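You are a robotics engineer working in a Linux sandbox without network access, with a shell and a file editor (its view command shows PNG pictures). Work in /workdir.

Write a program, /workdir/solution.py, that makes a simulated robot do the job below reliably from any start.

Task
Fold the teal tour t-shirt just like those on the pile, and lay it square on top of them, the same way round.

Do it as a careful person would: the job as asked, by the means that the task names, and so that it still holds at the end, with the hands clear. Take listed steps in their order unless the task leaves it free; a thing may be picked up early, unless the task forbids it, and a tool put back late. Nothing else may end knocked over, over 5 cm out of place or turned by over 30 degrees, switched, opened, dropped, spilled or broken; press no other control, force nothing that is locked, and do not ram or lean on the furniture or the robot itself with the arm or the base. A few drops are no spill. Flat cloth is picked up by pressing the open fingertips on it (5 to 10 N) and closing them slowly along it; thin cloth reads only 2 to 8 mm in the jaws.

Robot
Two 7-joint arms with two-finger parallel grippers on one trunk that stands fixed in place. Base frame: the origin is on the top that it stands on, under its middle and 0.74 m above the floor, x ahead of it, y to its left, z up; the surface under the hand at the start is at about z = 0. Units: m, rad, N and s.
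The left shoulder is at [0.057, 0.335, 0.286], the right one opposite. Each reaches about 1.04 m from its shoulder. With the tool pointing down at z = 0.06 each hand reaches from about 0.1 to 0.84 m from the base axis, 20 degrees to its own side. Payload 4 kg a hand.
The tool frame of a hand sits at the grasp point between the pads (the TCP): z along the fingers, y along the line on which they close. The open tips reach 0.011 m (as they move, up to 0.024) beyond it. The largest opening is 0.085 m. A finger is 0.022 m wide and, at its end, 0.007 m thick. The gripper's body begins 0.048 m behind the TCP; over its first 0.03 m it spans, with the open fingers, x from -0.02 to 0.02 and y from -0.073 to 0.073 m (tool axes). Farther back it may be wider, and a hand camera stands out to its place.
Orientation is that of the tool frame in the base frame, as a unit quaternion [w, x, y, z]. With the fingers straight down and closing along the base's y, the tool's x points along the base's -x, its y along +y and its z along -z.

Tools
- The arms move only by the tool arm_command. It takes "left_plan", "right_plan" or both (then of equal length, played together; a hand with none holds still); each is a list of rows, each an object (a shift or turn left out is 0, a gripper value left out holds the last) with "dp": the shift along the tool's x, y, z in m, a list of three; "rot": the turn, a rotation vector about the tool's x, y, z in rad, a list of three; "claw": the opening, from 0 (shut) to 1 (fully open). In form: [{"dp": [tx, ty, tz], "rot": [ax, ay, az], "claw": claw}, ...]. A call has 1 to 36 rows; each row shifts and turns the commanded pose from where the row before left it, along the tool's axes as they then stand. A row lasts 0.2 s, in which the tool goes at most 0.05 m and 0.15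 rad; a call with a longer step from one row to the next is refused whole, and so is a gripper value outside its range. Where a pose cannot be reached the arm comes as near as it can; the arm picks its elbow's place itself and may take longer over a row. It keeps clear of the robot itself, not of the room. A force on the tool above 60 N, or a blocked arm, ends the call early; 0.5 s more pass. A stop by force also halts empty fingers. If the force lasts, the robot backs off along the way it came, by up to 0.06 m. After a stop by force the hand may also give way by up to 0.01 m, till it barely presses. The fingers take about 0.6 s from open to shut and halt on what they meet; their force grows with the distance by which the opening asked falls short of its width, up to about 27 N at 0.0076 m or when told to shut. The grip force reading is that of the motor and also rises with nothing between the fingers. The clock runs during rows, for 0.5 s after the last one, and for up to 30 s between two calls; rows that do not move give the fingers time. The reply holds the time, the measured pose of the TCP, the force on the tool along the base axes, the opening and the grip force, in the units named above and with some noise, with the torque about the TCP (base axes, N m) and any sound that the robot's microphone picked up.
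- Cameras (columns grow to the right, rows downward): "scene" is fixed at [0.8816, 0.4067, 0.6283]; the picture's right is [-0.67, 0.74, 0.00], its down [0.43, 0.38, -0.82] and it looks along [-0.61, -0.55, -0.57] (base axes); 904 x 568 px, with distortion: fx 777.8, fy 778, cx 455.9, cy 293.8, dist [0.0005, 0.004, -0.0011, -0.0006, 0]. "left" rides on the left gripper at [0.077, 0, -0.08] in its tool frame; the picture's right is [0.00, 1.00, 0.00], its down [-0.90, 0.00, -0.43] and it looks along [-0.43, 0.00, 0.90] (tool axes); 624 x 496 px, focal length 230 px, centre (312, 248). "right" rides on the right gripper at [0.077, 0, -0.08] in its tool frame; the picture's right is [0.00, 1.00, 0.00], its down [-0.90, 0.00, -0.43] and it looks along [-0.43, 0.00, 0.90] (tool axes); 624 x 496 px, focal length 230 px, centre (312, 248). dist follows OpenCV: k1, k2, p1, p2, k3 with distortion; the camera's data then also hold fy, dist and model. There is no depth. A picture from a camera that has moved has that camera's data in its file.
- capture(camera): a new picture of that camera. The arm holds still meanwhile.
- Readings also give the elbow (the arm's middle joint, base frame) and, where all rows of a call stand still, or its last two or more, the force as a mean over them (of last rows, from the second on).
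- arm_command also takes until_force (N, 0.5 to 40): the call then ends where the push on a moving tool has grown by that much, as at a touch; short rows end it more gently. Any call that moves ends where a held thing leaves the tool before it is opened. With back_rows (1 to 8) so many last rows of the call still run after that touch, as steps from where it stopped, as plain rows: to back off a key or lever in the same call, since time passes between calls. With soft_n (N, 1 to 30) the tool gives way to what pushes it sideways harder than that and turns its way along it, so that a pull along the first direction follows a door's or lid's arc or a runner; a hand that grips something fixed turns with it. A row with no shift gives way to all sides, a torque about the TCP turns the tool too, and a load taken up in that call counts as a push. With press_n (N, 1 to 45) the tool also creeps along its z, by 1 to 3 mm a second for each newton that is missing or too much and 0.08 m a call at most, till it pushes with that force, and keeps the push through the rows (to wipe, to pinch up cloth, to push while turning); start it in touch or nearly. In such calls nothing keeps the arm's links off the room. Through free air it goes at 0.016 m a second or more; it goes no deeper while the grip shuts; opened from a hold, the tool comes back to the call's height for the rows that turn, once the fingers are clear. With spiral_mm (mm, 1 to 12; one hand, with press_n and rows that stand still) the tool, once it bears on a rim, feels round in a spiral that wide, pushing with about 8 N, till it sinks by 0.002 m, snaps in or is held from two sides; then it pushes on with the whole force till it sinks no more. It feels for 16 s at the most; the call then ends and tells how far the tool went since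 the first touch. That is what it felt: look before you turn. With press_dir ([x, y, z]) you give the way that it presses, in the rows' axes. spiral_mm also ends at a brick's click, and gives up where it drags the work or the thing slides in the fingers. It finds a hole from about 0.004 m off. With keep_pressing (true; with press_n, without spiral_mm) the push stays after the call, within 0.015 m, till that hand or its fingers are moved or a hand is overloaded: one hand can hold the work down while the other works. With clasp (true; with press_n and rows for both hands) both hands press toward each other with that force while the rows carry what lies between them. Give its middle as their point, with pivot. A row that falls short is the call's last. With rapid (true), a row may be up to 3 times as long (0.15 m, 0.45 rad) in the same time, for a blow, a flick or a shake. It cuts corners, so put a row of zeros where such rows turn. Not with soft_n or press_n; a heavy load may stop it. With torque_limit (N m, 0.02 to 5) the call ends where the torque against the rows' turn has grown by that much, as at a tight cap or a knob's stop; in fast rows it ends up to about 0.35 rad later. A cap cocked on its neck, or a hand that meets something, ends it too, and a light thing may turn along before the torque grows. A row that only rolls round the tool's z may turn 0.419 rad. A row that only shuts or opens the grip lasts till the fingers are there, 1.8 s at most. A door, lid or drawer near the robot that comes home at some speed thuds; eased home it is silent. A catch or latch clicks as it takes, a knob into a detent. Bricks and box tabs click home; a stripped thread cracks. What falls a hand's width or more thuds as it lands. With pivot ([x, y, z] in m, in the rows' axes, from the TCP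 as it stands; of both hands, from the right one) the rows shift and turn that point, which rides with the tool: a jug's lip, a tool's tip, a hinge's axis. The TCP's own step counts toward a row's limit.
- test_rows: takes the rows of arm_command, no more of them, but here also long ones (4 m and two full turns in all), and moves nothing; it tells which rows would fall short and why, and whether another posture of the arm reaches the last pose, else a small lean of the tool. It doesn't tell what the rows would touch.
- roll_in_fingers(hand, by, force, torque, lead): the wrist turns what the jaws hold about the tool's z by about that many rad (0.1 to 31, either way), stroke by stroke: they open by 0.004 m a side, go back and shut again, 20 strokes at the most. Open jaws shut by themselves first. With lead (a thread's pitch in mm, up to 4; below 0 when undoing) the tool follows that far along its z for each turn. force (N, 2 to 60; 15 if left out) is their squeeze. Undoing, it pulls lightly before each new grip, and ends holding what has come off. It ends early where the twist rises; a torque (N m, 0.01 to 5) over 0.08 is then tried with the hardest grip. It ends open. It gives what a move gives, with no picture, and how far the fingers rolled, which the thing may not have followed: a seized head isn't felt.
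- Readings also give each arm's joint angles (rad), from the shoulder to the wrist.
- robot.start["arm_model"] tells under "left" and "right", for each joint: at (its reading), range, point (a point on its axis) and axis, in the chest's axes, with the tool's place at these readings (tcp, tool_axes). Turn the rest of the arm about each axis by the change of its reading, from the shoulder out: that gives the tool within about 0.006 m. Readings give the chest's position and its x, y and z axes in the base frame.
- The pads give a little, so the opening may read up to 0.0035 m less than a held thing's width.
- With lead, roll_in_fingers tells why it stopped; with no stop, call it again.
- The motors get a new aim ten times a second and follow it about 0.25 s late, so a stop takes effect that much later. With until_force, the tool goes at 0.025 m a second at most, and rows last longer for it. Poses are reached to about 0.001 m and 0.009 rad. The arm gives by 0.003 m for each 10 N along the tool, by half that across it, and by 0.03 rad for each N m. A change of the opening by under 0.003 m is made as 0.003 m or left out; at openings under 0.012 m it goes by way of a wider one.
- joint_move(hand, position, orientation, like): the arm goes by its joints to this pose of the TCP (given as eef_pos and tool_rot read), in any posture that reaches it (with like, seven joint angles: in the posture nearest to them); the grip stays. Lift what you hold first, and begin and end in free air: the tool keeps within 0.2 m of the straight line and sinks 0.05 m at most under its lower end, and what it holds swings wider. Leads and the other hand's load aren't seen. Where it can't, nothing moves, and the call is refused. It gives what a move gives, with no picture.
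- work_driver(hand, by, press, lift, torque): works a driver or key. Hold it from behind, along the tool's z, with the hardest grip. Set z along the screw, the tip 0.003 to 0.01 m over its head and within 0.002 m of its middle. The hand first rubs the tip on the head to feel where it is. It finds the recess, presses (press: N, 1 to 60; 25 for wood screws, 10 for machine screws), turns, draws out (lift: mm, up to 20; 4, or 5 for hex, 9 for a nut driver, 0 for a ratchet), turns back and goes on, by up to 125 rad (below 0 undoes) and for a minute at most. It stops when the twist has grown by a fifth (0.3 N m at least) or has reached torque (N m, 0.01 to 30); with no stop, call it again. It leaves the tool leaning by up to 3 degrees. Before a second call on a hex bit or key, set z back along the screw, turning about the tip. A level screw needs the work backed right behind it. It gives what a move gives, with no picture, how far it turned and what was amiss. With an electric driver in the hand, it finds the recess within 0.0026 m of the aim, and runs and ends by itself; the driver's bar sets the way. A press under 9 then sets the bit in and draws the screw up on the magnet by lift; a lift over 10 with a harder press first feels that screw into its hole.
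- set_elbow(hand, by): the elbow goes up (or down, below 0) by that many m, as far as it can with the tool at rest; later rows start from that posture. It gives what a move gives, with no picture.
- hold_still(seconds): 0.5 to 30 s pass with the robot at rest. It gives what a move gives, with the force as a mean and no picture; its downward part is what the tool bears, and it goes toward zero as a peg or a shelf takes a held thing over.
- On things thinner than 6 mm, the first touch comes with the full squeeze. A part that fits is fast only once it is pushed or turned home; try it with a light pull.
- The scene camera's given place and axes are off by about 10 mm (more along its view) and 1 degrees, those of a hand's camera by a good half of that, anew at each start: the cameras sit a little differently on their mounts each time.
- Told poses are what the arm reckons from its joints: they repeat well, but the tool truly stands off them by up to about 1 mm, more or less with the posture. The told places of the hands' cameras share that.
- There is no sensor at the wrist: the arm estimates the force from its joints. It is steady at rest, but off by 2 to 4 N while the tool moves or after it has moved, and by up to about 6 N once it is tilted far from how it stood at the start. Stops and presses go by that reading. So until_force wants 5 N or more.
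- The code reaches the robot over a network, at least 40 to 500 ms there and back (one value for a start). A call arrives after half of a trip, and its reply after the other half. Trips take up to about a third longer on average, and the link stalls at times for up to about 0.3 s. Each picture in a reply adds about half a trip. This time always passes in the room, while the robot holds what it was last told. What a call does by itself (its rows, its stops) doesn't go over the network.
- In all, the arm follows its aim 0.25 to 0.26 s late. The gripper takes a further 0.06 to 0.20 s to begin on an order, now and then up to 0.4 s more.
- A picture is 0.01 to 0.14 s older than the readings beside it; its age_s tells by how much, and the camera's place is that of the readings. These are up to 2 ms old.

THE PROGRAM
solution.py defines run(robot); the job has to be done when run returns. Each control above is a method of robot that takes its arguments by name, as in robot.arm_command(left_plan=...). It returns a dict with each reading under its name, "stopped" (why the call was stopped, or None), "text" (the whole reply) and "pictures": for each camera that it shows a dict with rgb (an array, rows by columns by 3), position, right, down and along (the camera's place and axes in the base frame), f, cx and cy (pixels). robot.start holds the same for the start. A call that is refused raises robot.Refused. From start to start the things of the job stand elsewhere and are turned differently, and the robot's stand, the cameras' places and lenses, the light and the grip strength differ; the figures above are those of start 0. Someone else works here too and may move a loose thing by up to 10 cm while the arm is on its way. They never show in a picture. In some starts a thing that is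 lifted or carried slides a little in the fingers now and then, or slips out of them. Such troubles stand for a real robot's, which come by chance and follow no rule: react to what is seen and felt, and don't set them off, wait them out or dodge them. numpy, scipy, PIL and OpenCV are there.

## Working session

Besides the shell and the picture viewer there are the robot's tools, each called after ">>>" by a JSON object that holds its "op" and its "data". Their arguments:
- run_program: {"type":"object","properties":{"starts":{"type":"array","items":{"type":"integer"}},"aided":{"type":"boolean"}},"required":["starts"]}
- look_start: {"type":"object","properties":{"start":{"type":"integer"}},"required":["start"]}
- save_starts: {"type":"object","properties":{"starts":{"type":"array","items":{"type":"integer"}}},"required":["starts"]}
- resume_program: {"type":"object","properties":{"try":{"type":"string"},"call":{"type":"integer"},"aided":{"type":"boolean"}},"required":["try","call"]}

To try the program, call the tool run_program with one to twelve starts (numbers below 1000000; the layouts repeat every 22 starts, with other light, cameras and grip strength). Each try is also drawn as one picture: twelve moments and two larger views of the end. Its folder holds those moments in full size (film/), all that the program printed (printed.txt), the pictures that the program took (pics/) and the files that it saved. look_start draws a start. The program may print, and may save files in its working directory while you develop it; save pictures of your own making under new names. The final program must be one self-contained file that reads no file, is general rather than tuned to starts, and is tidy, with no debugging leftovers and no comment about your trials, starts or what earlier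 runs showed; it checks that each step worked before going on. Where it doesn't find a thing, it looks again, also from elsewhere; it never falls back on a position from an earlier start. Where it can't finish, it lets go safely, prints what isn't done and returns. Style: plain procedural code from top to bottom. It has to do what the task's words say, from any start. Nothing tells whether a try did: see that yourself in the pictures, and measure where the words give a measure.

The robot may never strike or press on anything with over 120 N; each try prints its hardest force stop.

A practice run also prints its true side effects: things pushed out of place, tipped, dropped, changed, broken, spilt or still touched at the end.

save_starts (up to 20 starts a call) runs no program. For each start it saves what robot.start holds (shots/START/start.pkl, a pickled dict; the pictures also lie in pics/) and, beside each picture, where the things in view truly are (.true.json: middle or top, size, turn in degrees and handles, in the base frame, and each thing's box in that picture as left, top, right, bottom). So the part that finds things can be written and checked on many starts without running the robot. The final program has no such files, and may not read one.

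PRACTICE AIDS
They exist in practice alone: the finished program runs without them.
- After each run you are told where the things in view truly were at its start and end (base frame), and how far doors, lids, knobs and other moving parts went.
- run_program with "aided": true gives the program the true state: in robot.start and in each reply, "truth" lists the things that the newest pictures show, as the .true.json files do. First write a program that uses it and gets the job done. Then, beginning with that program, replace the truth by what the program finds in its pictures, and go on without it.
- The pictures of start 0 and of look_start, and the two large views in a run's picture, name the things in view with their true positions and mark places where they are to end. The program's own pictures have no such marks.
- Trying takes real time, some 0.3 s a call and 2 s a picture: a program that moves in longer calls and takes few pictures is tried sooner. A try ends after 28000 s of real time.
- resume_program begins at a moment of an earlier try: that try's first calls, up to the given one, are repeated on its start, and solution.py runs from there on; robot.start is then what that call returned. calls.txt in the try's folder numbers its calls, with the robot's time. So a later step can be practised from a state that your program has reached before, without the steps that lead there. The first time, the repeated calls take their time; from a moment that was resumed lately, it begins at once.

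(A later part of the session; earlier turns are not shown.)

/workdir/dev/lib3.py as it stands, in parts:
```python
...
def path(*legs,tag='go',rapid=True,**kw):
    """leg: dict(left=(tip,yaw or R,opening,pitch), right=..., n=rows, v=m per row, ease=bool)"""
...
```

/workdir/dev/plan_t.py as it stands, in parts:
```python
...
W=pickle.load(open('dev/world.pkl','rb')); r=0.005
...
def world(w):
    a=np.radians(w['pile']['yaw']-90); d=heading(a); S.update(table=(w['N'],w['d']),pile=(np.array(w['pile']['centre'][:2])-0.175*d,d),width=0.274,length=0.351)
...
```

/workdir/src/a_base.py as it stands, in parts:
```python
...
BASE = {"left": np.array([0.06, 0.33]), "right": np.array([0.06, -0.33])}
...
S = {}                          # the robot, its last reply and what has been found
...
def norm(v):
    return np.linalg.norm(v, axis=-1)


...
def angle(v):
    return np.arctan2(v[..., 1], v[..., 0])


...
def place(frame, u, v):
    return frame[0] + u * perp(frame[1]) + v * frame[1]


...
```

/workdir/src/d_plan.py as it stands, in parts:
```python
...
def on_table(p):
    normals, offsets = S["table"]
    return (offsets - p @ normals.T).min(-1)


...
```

```bash
cd /workdir && cat > /tmp/far.py <<'E'
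import sys; sys.path[:0]=['dev']
from plan_t import *
for i,w in W.items():
    world(w); F=S['pile']
    d=lambda h,u,v: norm(place(F,u,v)-BASE[h])
    print(i,'c',np.round(place(F,0,.175),2),'dir %.0f'%np.degrees(angle(F[1])),'L: +n %.2f +b %.2f -n %.2f -b %.2f'%tuple(d('left',u,v) for u in(.125,-.15) for v in(.06,.33)),'R: +n %.2f +b %.2f -n %.2f -b %.2f'%tuple(d('right',u,v) for u in(.125,-.15) for v in(.06,.33)), 'edge %.3f %.3f'%(on_table(place(F,-.14,.175)),on_table(place(F,0,.36))))
E
python3 /tmp/far.py; python3 dev/plan_t.py | cut -c1-200
```

```text
0 c [ 0.69 -0.29] dir 28 L: +n 0.74 +b 0.84 -n 1.01 -b 1.08 R: +n 0.48 +b 0.75 -n 0.62 -b 0.84 edge 0.076 0.131
1 c [ 0.68 -0.31] dir 36 L: +n 0.75 +b 0.81 -n 1.03 -b 1.07 R: +n 0.46 +b 0.71 -n 0.64 -b 0.83 edge 0.071 0.145
2 c [ 0.52 -0.24] dir 33 L: +n 0.61 +b 0.65 -n 0.88 -b 0.91 R: +n 0.32 +b 0.59 -n 0.46 -b 0.68 edge 0.083 0.069
3 c [ 0.36 -0.24] dir 5 L: +n 0.49 +b 0.62 -n 0.76 -b 0.85 R: +n 0.27 +b 0.50 -n 0.21 -b 0.47 edge 0.073 0.101
4 c [ 0.79 -0.26] dir 54 L: +n 0.83 +b 0.82 -n 1.10 -b 1.09 R: +n 0.56 +b 0.77 -n 0.79 -b 0.95 edge 0.072 0.084
5 c [ 0.61 -0.42] dir 53 L: +n 0.86 +b 0.78 -n 1.11 -b 1.05 R: +n 0.40 +b 0.56 -n 0.66 -b 0.77 edge 0.081 0.020
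6 c [ 0.45 -0.36] dir 1 L: +n 0.63 +b 0.78 -n 0.89 -b 1.00 R: +n 0.29 +b 0.55 -n 0.33 -b 0.58 edge 0.003 0.055
7 c [ 0.69 -0.38] dir 28 L: +n 0.80 +b 0.88 -n 1.07 -b 1.13 R: +n 0.47 +b 0.72 -n 0.64 -b 0.84 edge 0.068 0.145
8 c [ 0.58 -0.24] dir 54 L: +n 0.69 +b 0.63 -n 0.95 -b 0.90 R: +n 0.35 +b 0.58 -n 0.58 -b 0.74 edge 0.029 0.030
9 c [ 0.37 -0.26] dir -5 L: +n 0.50 +b 0.67 -n 0.75 -b 0.87 R: +n 0.29 +b 0.51 -n 0.19 -b 0.46 edge 0.058 0.087
10 c [ 0.62 -0.25] dir 41 L: +n 0.68 +b 0.70 -n 0.95 -b 0.97 R: +n 0.40 +b 0.65 -n 0.58 -b 0.77 edge 0.058 0.146
11 c [0.62 0.03] dir 32 L: +n 0.47 +b 0.64 -n 0.73 -b 0.85 R: +n 0.57 +b 0.83 -n 0.57 -b 0.83 edge 0.045 0.048
12 c [ 0.44 -0.31] dir -6 L: +n 0.57 +b 0.76 -n 0.82 -b 0.96 R: +n 0.32 +b 0.56 -n 0.27 -b 0.54 edge 0.053 0.072
13 c [ 0.66 -0.26] dir 46 L: +n 0.72 +b 0.73 -n 1.00 -b 1.00 R: +n 0.44 +b 0.68 -n 0.64 -b 0.82 edge 0.020 0.022
14 c [ 0.48 -0.26] dir 43 L: +n 0.63 +b 0.60 -n 0.89 -b 0.87 R: +n 0.27 +b 0.52 -n 0.46 -b 0.64 edge 0.039 0.045
15 c [ 0.64 -0.58] dir 53 L: +n 1.01 +b 0.91 -n 1.26 -b 1.18 R: +n 0.49 +b 0.57 -n 0.76 -b 0.82 edge 0.053 0.113
16 c [ 0.63 -0.29] dir 49 L: +n 0.74 +b 0.71 -n 1.01 -b 0.99 R: +n 0.40 +b 0.62 -n 0.62 -b 0.78 edge 0.069 0.120
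17 c [ 0.68 -0.41] dir 41 L: +n 0.85 +b 0.85 -n 1.12 -b 1.12 R: +n 0.45 +b 0.66 -n 0.69 -b 0.84 edge 0.044 0.072
18 c [ 0.72 -0.29] dir 59 L: +n 0.82 +b 0.76 -n 1.08 -b 1.03 R: +n 0.50 +b 0.68 -n 0.74 -b 0.88 edge 0.060 0.104
19 c [ 0.48 -0.3 ] dir 7 L: +n 0.59 +b 0.74 -n 0.85 -b 0.96 R: +n 0.33 +b 0.59 -n 0.35 -b 0.60 edge 0.068 0.028
20 c [ 0.78 -0.45] dir 39 L: +n 0.93 +b 0.96 -n 1.21 -b 1.23 R: +n 0.56 +b 0.77 -n 0.79 -b 0.95 edge 0.044 0.028
21 c [ 0.54 -0.71] dir 4 L: +n 0.99 +b 1.10 -n 1.25 -b 1.34 R: +n 0.44 +b 0.67 -n 0.65 -b 0.82 edge 0.056 0.072
0 | half +1 0.046 52 | half -1 0.039 135 | hang l 0.074 | l+1 0.058 | l-1 0.039 | hang r 0.080 | r+1 0.019 | r-1 0.056 | t 1.2
1 | half +1 0.049 50 | half -1 0.044 134 | hang l 0.076 | l+1 0.061 | l-1 0.039 | hang r 0.080 | r+1 0.020 | r-1 0.055 | t 1.2
2 | half +1 -0.014 22 | half -1 -0.035 130 | hang l 0.014 | l+1 -0.004 | l-1 -0.024 | hang r 0.064 | r+1 -0.033 | r-1 -0.004 | t 1.1
3 | half +1 0.035 75 | half -1 0.026 174 | hang l 0.059 | l+1 0.025 | l-1 0.012 | hang r 0.077 | r+1 0.039 | r-1 0.029 | t 1.2
4 | half +1 0.066 55 | half -1 0.060 137 | hang l 0.079 | l+1 0.078 | l-1 0.050 | hang r 0.080 | r+1 0.042 | r-1 0.073 | t 1.3
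5 | half +1 -0.003 14 | half -1 -0.003 132 | hang l 0.047 | l+1 0.009 | l-1 0.007 | hang r 0.039 | r+1 -0.004 | r-1 0.008 | t 1.0
6 | half +1 0.057 72 | half -1 0.035 165 | hang l 0.078 | l+1 0.044 | l-1 0.032 | hang r 0.080 | r+1 0.049 | r-1 0.053 | t 1.3
7 | half +1 0.044 46 | half -1 0.046 122 | hang l 0.074 | l+1 0.055 | l-1 0.046 | hang r 0.079 | r+1 0.005 | r-1 0.054 | t 1.2
8 | half +1 -0.007 22 | half -1 -0.019 160 | hang l 0.033 | l+1 0.001 | l-1 -0.020 | hang r 0.068 | r+1 -0.029 | r-1 -0.003 | t 1.1
9 | half +1 0.036 72 | half -1 0.026 174 | hang l 0.065 | l+1 0.025 | l-1 0.010 | hang r 0.078 | r+1 0.039 | r-1 0.029 | t 1.2
10 | half +1 0.027 56 | half -1 0.018 135 | hang l 0.068 | l+1 0.041 | l-1 0.025 | hang r 0.079 | r+1 0.017 | r-1 0.029 | t 1.3
11 | half +1 -0.007 12 | half -1 -0.006 -173 | hang l 0.056 | l+1 0.002 | l-1 0.002 | hang r 0.059 | r+1 -0.002 | r-1 0.005 | t 1.2
12 | half +1 0.057 72 | half -1 0.035 165 | hang l 0.074 | l+1 0.043 | l-1 0.030 | hang r 0.079 | r+1 0.049 | r-1 0.041 | t 1.3
13 | half +1 0.021 26 | half -1 0.010 157 | hang l 0.056 | l+1 0.027 | l-1 0.010 | hang r 0.076 | r+1 -0.009 | r-1 0.023 | t 1.2
14 | half +1 -0.035 25 | half -1 -0.043 -167 | hang l -0.001 | l+1 -0.027 | l-1 -0.035 | hang r 0.047 | r+1 -0.042 | r-1 -0.025 | t 1.0
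15 | half +1 0.029 5 | half -1 0.014 112 | hang l 0.064 | l+1 0.038 | l-1 0.025 | hang r 0.039 | r+1 0.006 | r-1 0.013 | t 1.0
16 | half +1 0.033 37 | half -1 0.019 135 | hang l 0.066 | l+1 0.043 | l-1 0.023 | hang r 0.079 | r+1 -0.002 | r-1 0.040 | t 1.3
17 | half +1 0.033 25 | half -1 0.034 133 | hang l 0.069 | l+1 0.031 | l-1 0.041 | hang r 0.070 | r+1 -0.003 | r-1 0.042 | t 1.2
18 | half +1 0.054 47 | half -1 0.047 137 | hang l 0.078 | l+1 0.065 | l-1 0.037 | hang r 0.080 | r+1 0.020 | r-1 0.059 | t 1.4
19 | half +1 0.057 72 | half -1 0.035 165 | hang l 0.073 | l+1 0.044 | l-1 0.025 | hang r 0.079 | r+1 0.049 | r-1 0.039 | t 1.4
20 | half +1 0.048 25 | half -1 0.048 117 | hang l 0.075 | l+1 0.058 | l-1 0.060 | hang r 0.070 | r+1 0.010 | r-1 0.044 | t 1.2
21 | half +1 0.081 67 | half -1 0.071 115 | hang l 0.080 | l+1 0.088 | l-1 0.082 | hang r 0.080 | r+1 0.040 | r-1 0.079 | t 1.4
```

View /workdir/pics/s.png

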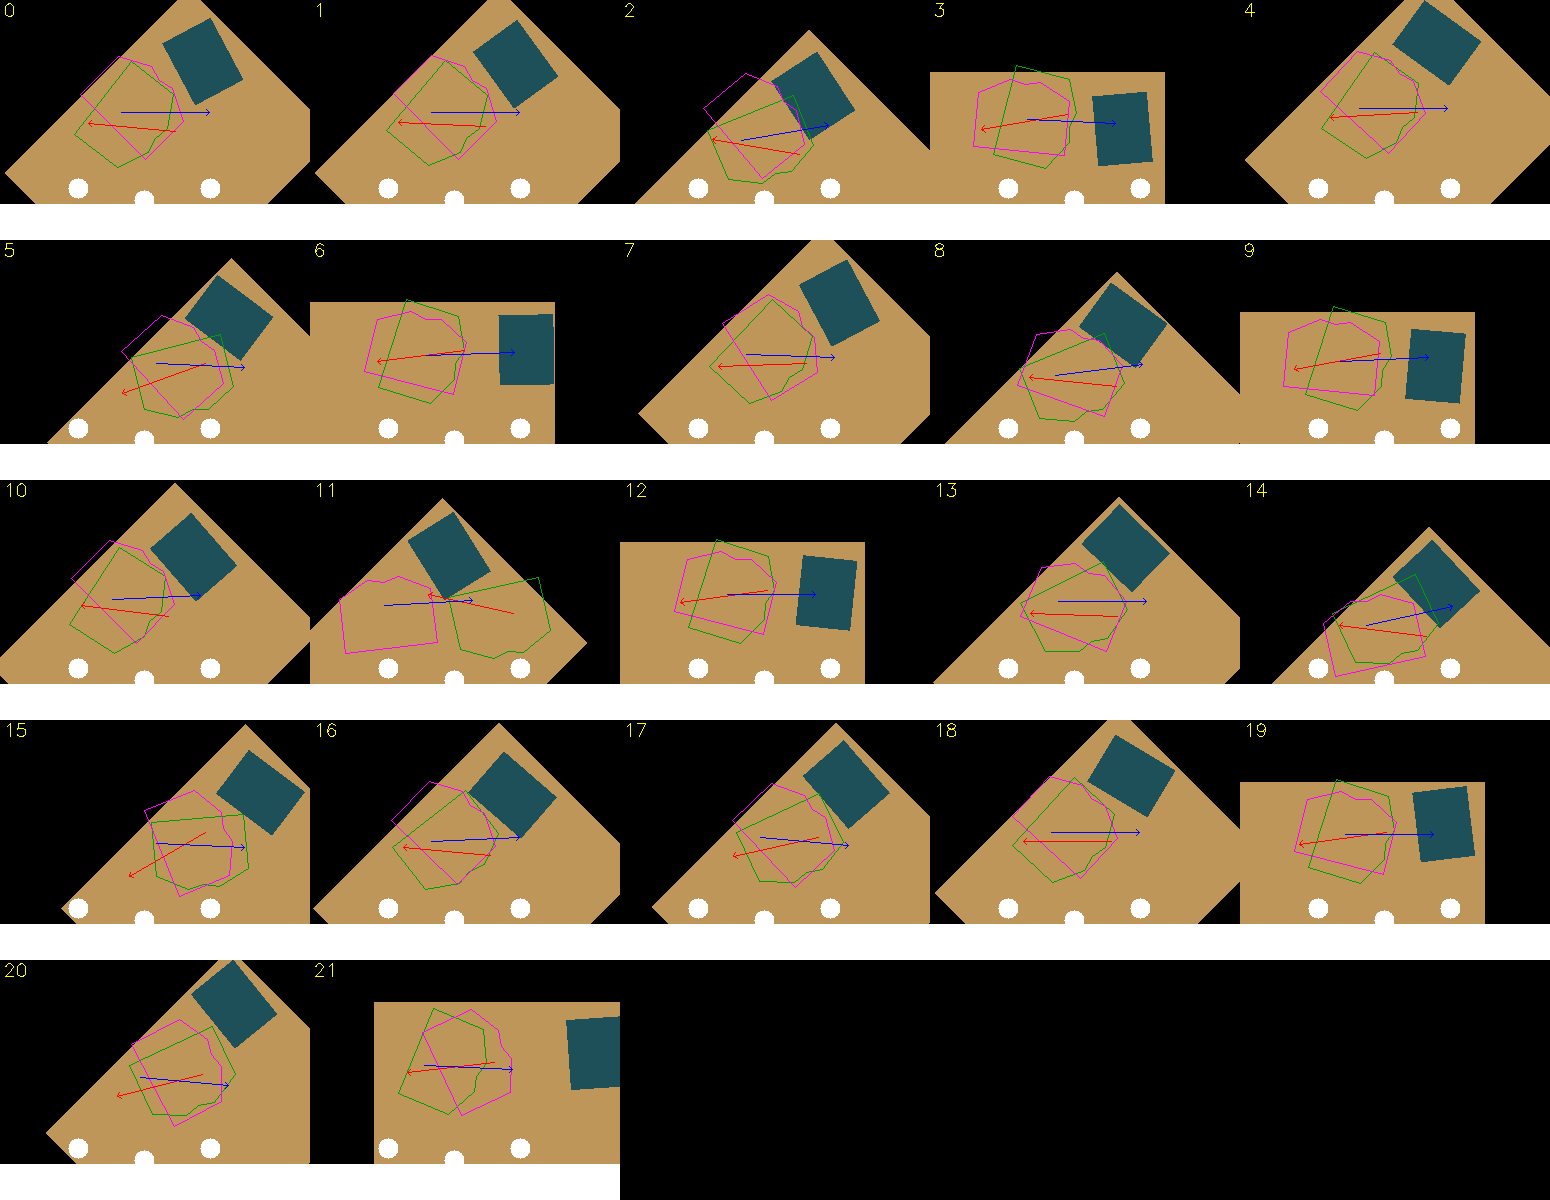

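```bash
cd /workdir && for d in runs/016_* runs/015_* runs/014_*; do if grep -q "== stack" $d/log.txt; then echo "#### $d"; grep HALVED $d/log.txt | tail -1 | cut -c1-260; awk '/== stack/{f=1} f' $d/log.txt | grep -E "pinch<lift|glide<lift|RESULT stacked" | grep -v travel | sed -E 's/ w[0-9]+ t [0-9.]+//' | cut -c1-250 | head -7; fi; done 2>/dev/null | head -120; grep -c "PILE \[" runs/01[56]_*/log.txt | tr '\n' ' '
```

```text
#### runs/016_start285
  HALVED L 0.314 top [0.023, 0.0, 0.0, 0.02, 0.007, -0.003, 0.0] corners [[-0.196, 0.02], [0.263, -0.0], [-0.184, 0.3], [0.3, 0.296]] hem [[-0.132, 0.018], [0.323, 0.09]] sleeves [[-0.187, 0.138], [0.275, 0.093]] neck [[0.031, 0.039]] top 0.043 open 0.46
140 pinch<lift_line /2  | l [0.451, 0.23, 0.066] F[2, 1, 1] g0.0405 | r [0.368, 0.009, 0.067] F[0, 0, 0] g0.0408
141 pinch<lift_line /16  | l [0.454, 0.229, 0.004] F[0, 1, 7] g0.0057 | r [0.37, 0.01, 0.005] F[-1, 0, 10] g0.0065
142 glide<lift_line /15  | l [0.686, 0.14, 0.576] F[1, 2, -1] g0.0032 | r [0.607, -0.077, 0.573] F[0, 0, 1] g0.0035
#### runs/016_start69
  HALVED L 0.344 top [0.037, 0.03, 0.018, 0.02, -0.004, 0.015, 0.04] corners [[-0.213, 0.045], [0.216, 0.04], [-0.238, 0.328], [0.239, 0.34]] hem [[-0.2, 0.066], [0.218, 0.063]] sleeves [[-0.192, 0.197], [0.233, 0.182]] neck [[0.005, 0.013]] top 0.036 open 0.4
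85 pinch<lift_line /2  | l [0.256, 0.148, 0.068] F[1, -4, 0] g0.0400 | r [0.506, 0.12, 0.067] F[1, 1, 0] g0.0403
86 pinch<lift_line /16  | l [0.256, 0.147, 0.004] F[0, -3, 12] g0.0081 | r [0.508, 0.122, 0.004] F[2, 1, 3] g0.0064
87 glide<lift_line /15  | l [0.286, 0.398, 0.576] F[3, -2, -3] g0.0036 | r [0.537, 0.371, 0.576] F[1, 0, 0] g0.0031
  RESULT stacked out 0.040 corners [[-0.151, 0.006], [0.137, 0.026], [-0.155, 0.384], [0.118, 0.345]] hem [[-0.07, 0.301], [0.007, 0.272]] sleeves [[-0.076, 0.122], [-0.013, 0.116]] neck [[0.019, 0.001]] top 0.112 open 0.32
#### runs/016_start74
  HALVED L 0.335 top [0.067, 0.041, 0.011, 0.02, -0.002, 0.023, 0.035] corners [[-0.216, 0.075], [0.219, 0.041], [-0.188, 0.314], [0.229, 0.342]] hem [[-0.195, 0.086], [0.193, 0.044]] sleeves [[-0.227, 0.21], [0.204, 0.19]] neck [[-0.002, 0.011]] top 0.075 ope
128 pinch<lift_line /2  | l [0.378, 0.165, 0.068] F[-1, 0, 0] g0.0397 | r [0.136, 0.08, 0.068] F[0, 0, 1] g0.0403
129 pinch<lift_line /16  | l [0.381, 0.164, 0.004] F[-2, 1, 10] g0.0071 | r [0.137, 0.083, 0.004] F[-1, 0, 9] g0.0071
130 glide<lift_line /15  | l [0.464, -0.072, 0.575] F[-1, 0, 3] g0.0023 | r [0.221, -0.15, 0.578] F[-1, 1, 0] g0.0032
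  RESULT stacked out 0.047 corners [[-0.147, 0.023], [0.14, 0.023], [-0.103, 0.409], [0.12, 0.342]] hem [[-0.022, 0.284], [0.007, 0.336]] sleeves [[-0.07, 0.098], [-0.06, 0.114]] neck [[-0.008, 0.013]] top 0.121 open 0.29
#### runs/016_start76
  HALVED L 0.351 top [0.061, 0.027, -0.0, 0.02, 0.007, 0.042, 0.074] corners [[-0.237, 0.081], [0.258, 0.092], [-0.218, 0.361], [0.229, 0.368]] hem [[-0.163, 0.099], [0.248, 0.099]] sleeves [[-0.246, 0.185], [0.222, 0.213]] neck [[-0.003, 0.014]] top 0.038 ope
109 pinch<lift_line /2  | l [0.335, 0.306, 0.07] F[0, 0, -1] g0.0404 | r [0.205, 0.097, 0.069] F[0, 0, 0] g0.0404
110 pinch<lift_line /16  | l [0.337, 0.305, 0.005] F[0, -1, 11] g0.0064 | r [0.205, 0.101, 0.004] F[0, 0, 9] g0.0032
111 pinch<lift_line /2  | l [0.337, 0.305, 0.005] F[0, -1, 11] g0.0064 | r [0.205, 0.099, 0.003] F[-1, 1, 1] g0.0501
112 pinch<lift_line /12  | l [0.337, 0.305, 0.005] F[0, -1, 11] g0.0064 | r [0.206, 0.1, 0.004] F[1, 0, 10] g0.0072
113 glide<lift_line /15  | l [0.55, 0.172, 0.574] F[0, 0, -2] g0.0044 | r [0.421, -0.032, 0.573] F[1, 0, -1] g0.0072
  RESULT stacked out 0.024 corners [[-0.165, 0.008], [0.137, 0.038], [-0.139, 0.34], [0.122, 0.341]] hem [[-0.034, 0.105], [-0.001, 0.103]] sleeves [[-0.049, 0.135], [-0.021, 0.094]] neck [[0.011, 0.009]] top 0.108 open 0.31
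#### runs/016_start86
  HALVED L 0.352 top [0.065, 0.03, 0.005, 0.02, 0.002, 0.031, 0.069] corners [[-0.213, 0.066], [0.262, 0.113], [-0.221, 0.342], [0.248, 0.342]] hem [[-0.184, 0.07], [0.237, 0.15]] sleeves [[-0.233, 0.219], [0.218, 0.203]] neck [[-0.004, 0.014]] top 0.037 open 
117 pinch<lift_line /2  | l [0.495, -0.013, 0.068] F[0, -2, 2] g0.0401 | r [0.272, -0.109, 0.069] F[-1, 0, -1] g0.0403
118 pinch<lift_line /16  | l [0.496, -0.015, 0.005] F[0, 0, 7] g0.0036 | r [0.272, -0.108, 0.005] F[0, 2, 12] g0.0053
119 pinch<lift_line /2  | l [0.495, -0.014, 0.004] F[0, -3, 3] g0.0499 | r [0.272, -0.108, 0.005] F[0, 2, 12] g0.0053
120 pinch<lift_line /12  | l [0.497, -0.015, 0.004] F[-1, -2, 10] g0.0055 | r [0.272, -0.108, 0.005] F[0, 2, 12] g0.0053
121 glide<lift_line /15  | l [0.597, -0.246, 0.572] F[0, -2, 1] g0.0048 | r [0.375, -0.335, 0.576] F[-3, 0, -2] g0.0043
  RESULT stacked out 0.123 corners [[0.027, 0.007], [0.279, 0.008], [-0.038, 0.384], [0.273, 0.315]] hem [[0.063, 0.252], [0.12, 0.257]] sleeves [[0.097, 0.155], [0.108, 0.076]] neck [[0.135, 0.006]] top 0.116 open 0.31
#### runs/015_start44
198 pinch<lift_line /2  | l [0.32, 0.054, 0.071] F[-1, -1, -1] g0.0399 | r [0.456, -0.14, 0.072] F[-1, -1, -1] g0.0403
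199 pinch<lift_line /17  | l [0.321, 0.052, 0.005] F[-1, -1, 8] g0.0084 | r [0.459, -0.14, 0.004] F[2, 0, 8] g0.0068
200 glide<lift_line /15  | l [0.526, 0.196, 0.575] F[-1, -1, 0] g0.0076 | r [0.662, 0.004, 0.575] F[-3, 0, 0] g0.0034
#### runs/015_start45
77 pinch<lift_line /2  | l [0.278, 0.009, 0.071] F[-1, 0, 2] g0.0405 | r [0.452, -0.152, 0.071] F[-2, 2, 2] g0.0405
78 pinch<lift_line /17  | l [0.28, 0.006, 0.005] F[0, 0, 9] g0.0060 | r [0.454, -0.151, 0.007] F[-3, -3, 15] g0.0060
79 glide<lift_line /15  | l [0.449, 0.191, 0.576] F[0, -2, 0] g0.0048 | r [0.624, 0.034, 0.573] F[-2, 0, 0] g0.0041
#### runs/015_start46
98 pinch<lift_line /2  | l [0.365, 0.19, 0.066] F[0, 1, 1] g0.0405 | r [0.196, 0.075, 0.066] F[0, 2, 1] g0.0407
99 pinch<lift_line /16  | l [0.366, 0.19, 0.004] F[0, 0, 12] g0.0060 | r [0.197, 0.077, 0.004] F[2, 1, 8] g0.0052
100 glide<lift_line /15  | l [0.51, -0.015, 0.575] F[2, 0, 0] g0.0028 | r [0.339, -0.128, 0.578] F[2, 1, 1] g0.0048
#### runs/015_start50
77 pinch<lift_line /2  | l [0.26, 0.102, 0.073] F[1, 0, 1] g0.0396 | r [0.453, 0.038, 0.072] F[-1, 1, 0] g0.0405
78 pinch<lift_line /17  | l [0.262, 0.099, 0.005] F[2, -2, 12] g0.0076 | r [0.456, 0.039, 0.005] F[-2, 1, 7] g0.0037
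79 pinch<lift_line /2  | l [0.262, 0.099, 0.005] F[2, -1, 12] g0.0080 | r [0.454, 0.039, 0.003] F[-2, 1, 2] g0.0499
80 pinch<lift_line /12  | l [0.262, 0.099, 0.005] F[2, -1, 12] g0.0076 | r [0.454, 0.04, 0.005] F[-1, 2, 7] g0.0069
81 glide<lift_line /15  | l [0.337, 0.336, 0.578] F[2, 0, 0] g0.0055 | r [0.531, 0.278, 0.572] F[-5, 1, -3] g0.0064
#### runs/015_start51
124 pinch<lift_line /2  | l [0.439, 0.155, 0.067] F[0, -2, 2] g0.0405 | r [0.312, -0.004, 0.068] F[1, 0, -1] g0.0395
125 pinch<lift_line /16  | l [0.441, 0.153, 0.004] F[0, -2, 10] g0.0076 | r [0.313, -0.002, 0.006] F[0, 0, 11] g0.0076
126 glide<lift_line /15  | l [0.638, -0.002, 0.575] F[0, -2, 0] g0.0032 | r [0.508, -0.154, 0.576] F[-1, 1, -2] g0.0040
#### runs/015_start54
80 pinch<lift_line /2  | l [0.354, 0.265, 0.068] F[0, 0, -1] g0.0403 | r [0.245, 0.081, 0.069] F[-1, -1, 1] g0.0403
81 pinch<lift_line /16  | l [0.356, 0.264, 0.004] F[-1, -2, 12] g0.0067 | r [0.247, 0.083, 0.006] F[2, -2, 13] g0.0065
82 glide<lift_line /15  | l [0.571, 0.138, 0.576] F[-1, -1, -2] g0.0031 | r [0.466, -0.042, 0.574] F[0, 2, -2] g0.0041
#### runs/015_start56
77 pinch<lift_line /2  | l [0.364, 0.252, 0.074] F[-1, -2, 2] g0.0408 | r [0.283, 0.033, 0.075] F[-1, 1, 0] g0.0400
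78 pinch<lift_line /17  | l [0.365, 0.251, 0.004] F[-2, 0, 14] g0.0052 | r [0.285, 0.035, 0.007] F[1, 1, 13] g0.0057
79 glide<lift_line /15  | l [0.602, 0.166, 0.575] F[-2, 0, 1] g0.0029 | r [0.523, -0.049, 0.572] F[-3, 0, 0] g0.0029
#### runs/015_start60
121 pinch<lift_line /2  | l [0.399, 0.205, 0.064] F[0, 0, 0] g0.0399 | r [0.245, 0.052, 0.065] F[0, 4, 0] g0.0407
122 pinch<lift_line /16  | l [0.401, 0.204, 0.004] F[-1, -2, 7] g0.0065 | r [0.246, 0.054, 0.005] F[1, 3, 9] g0.0065
123 glide<lift_line /15  | l [0.58, 0.025, 0.575] F[1, 1, -3] g0.0030 | r [0.422, -0.124, 0.576] F[1, 2, -3] g0.0034
runs/015_start44/log.txt:5 runs/015_start45/log.txt:1 runs/015_start46/log.txt:1 runs/015_start47/log.txt:1 runs/015_start50/log.txt:1 runs/015_start51/log.txt:1 runs/015_start53/log.txt:1 runs/015_start54/log.txt:4 runs/015_start56/log.txt:1 runs/015_start57/log.txt:1 runs/015_start60/log.txt:3 runs/015_start63/log.txt:1 runs/016_start285/log.txt:1 runs/016_start66/log.txt:2 runs/016_start67/log.txt:1 runs/016_start69/log.txt:3 runs/016_start70/log.txt:1 runs/016_start72/log.txt:1 runs/016_start73/log.txt:1 runs/016_start74/log.txt:1 runs/016_start76/log.txt:1 runs/016_start78/log.txt:1 runs/016_start82/log.txt:1 runs/016_start86/log.txt:1 
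```

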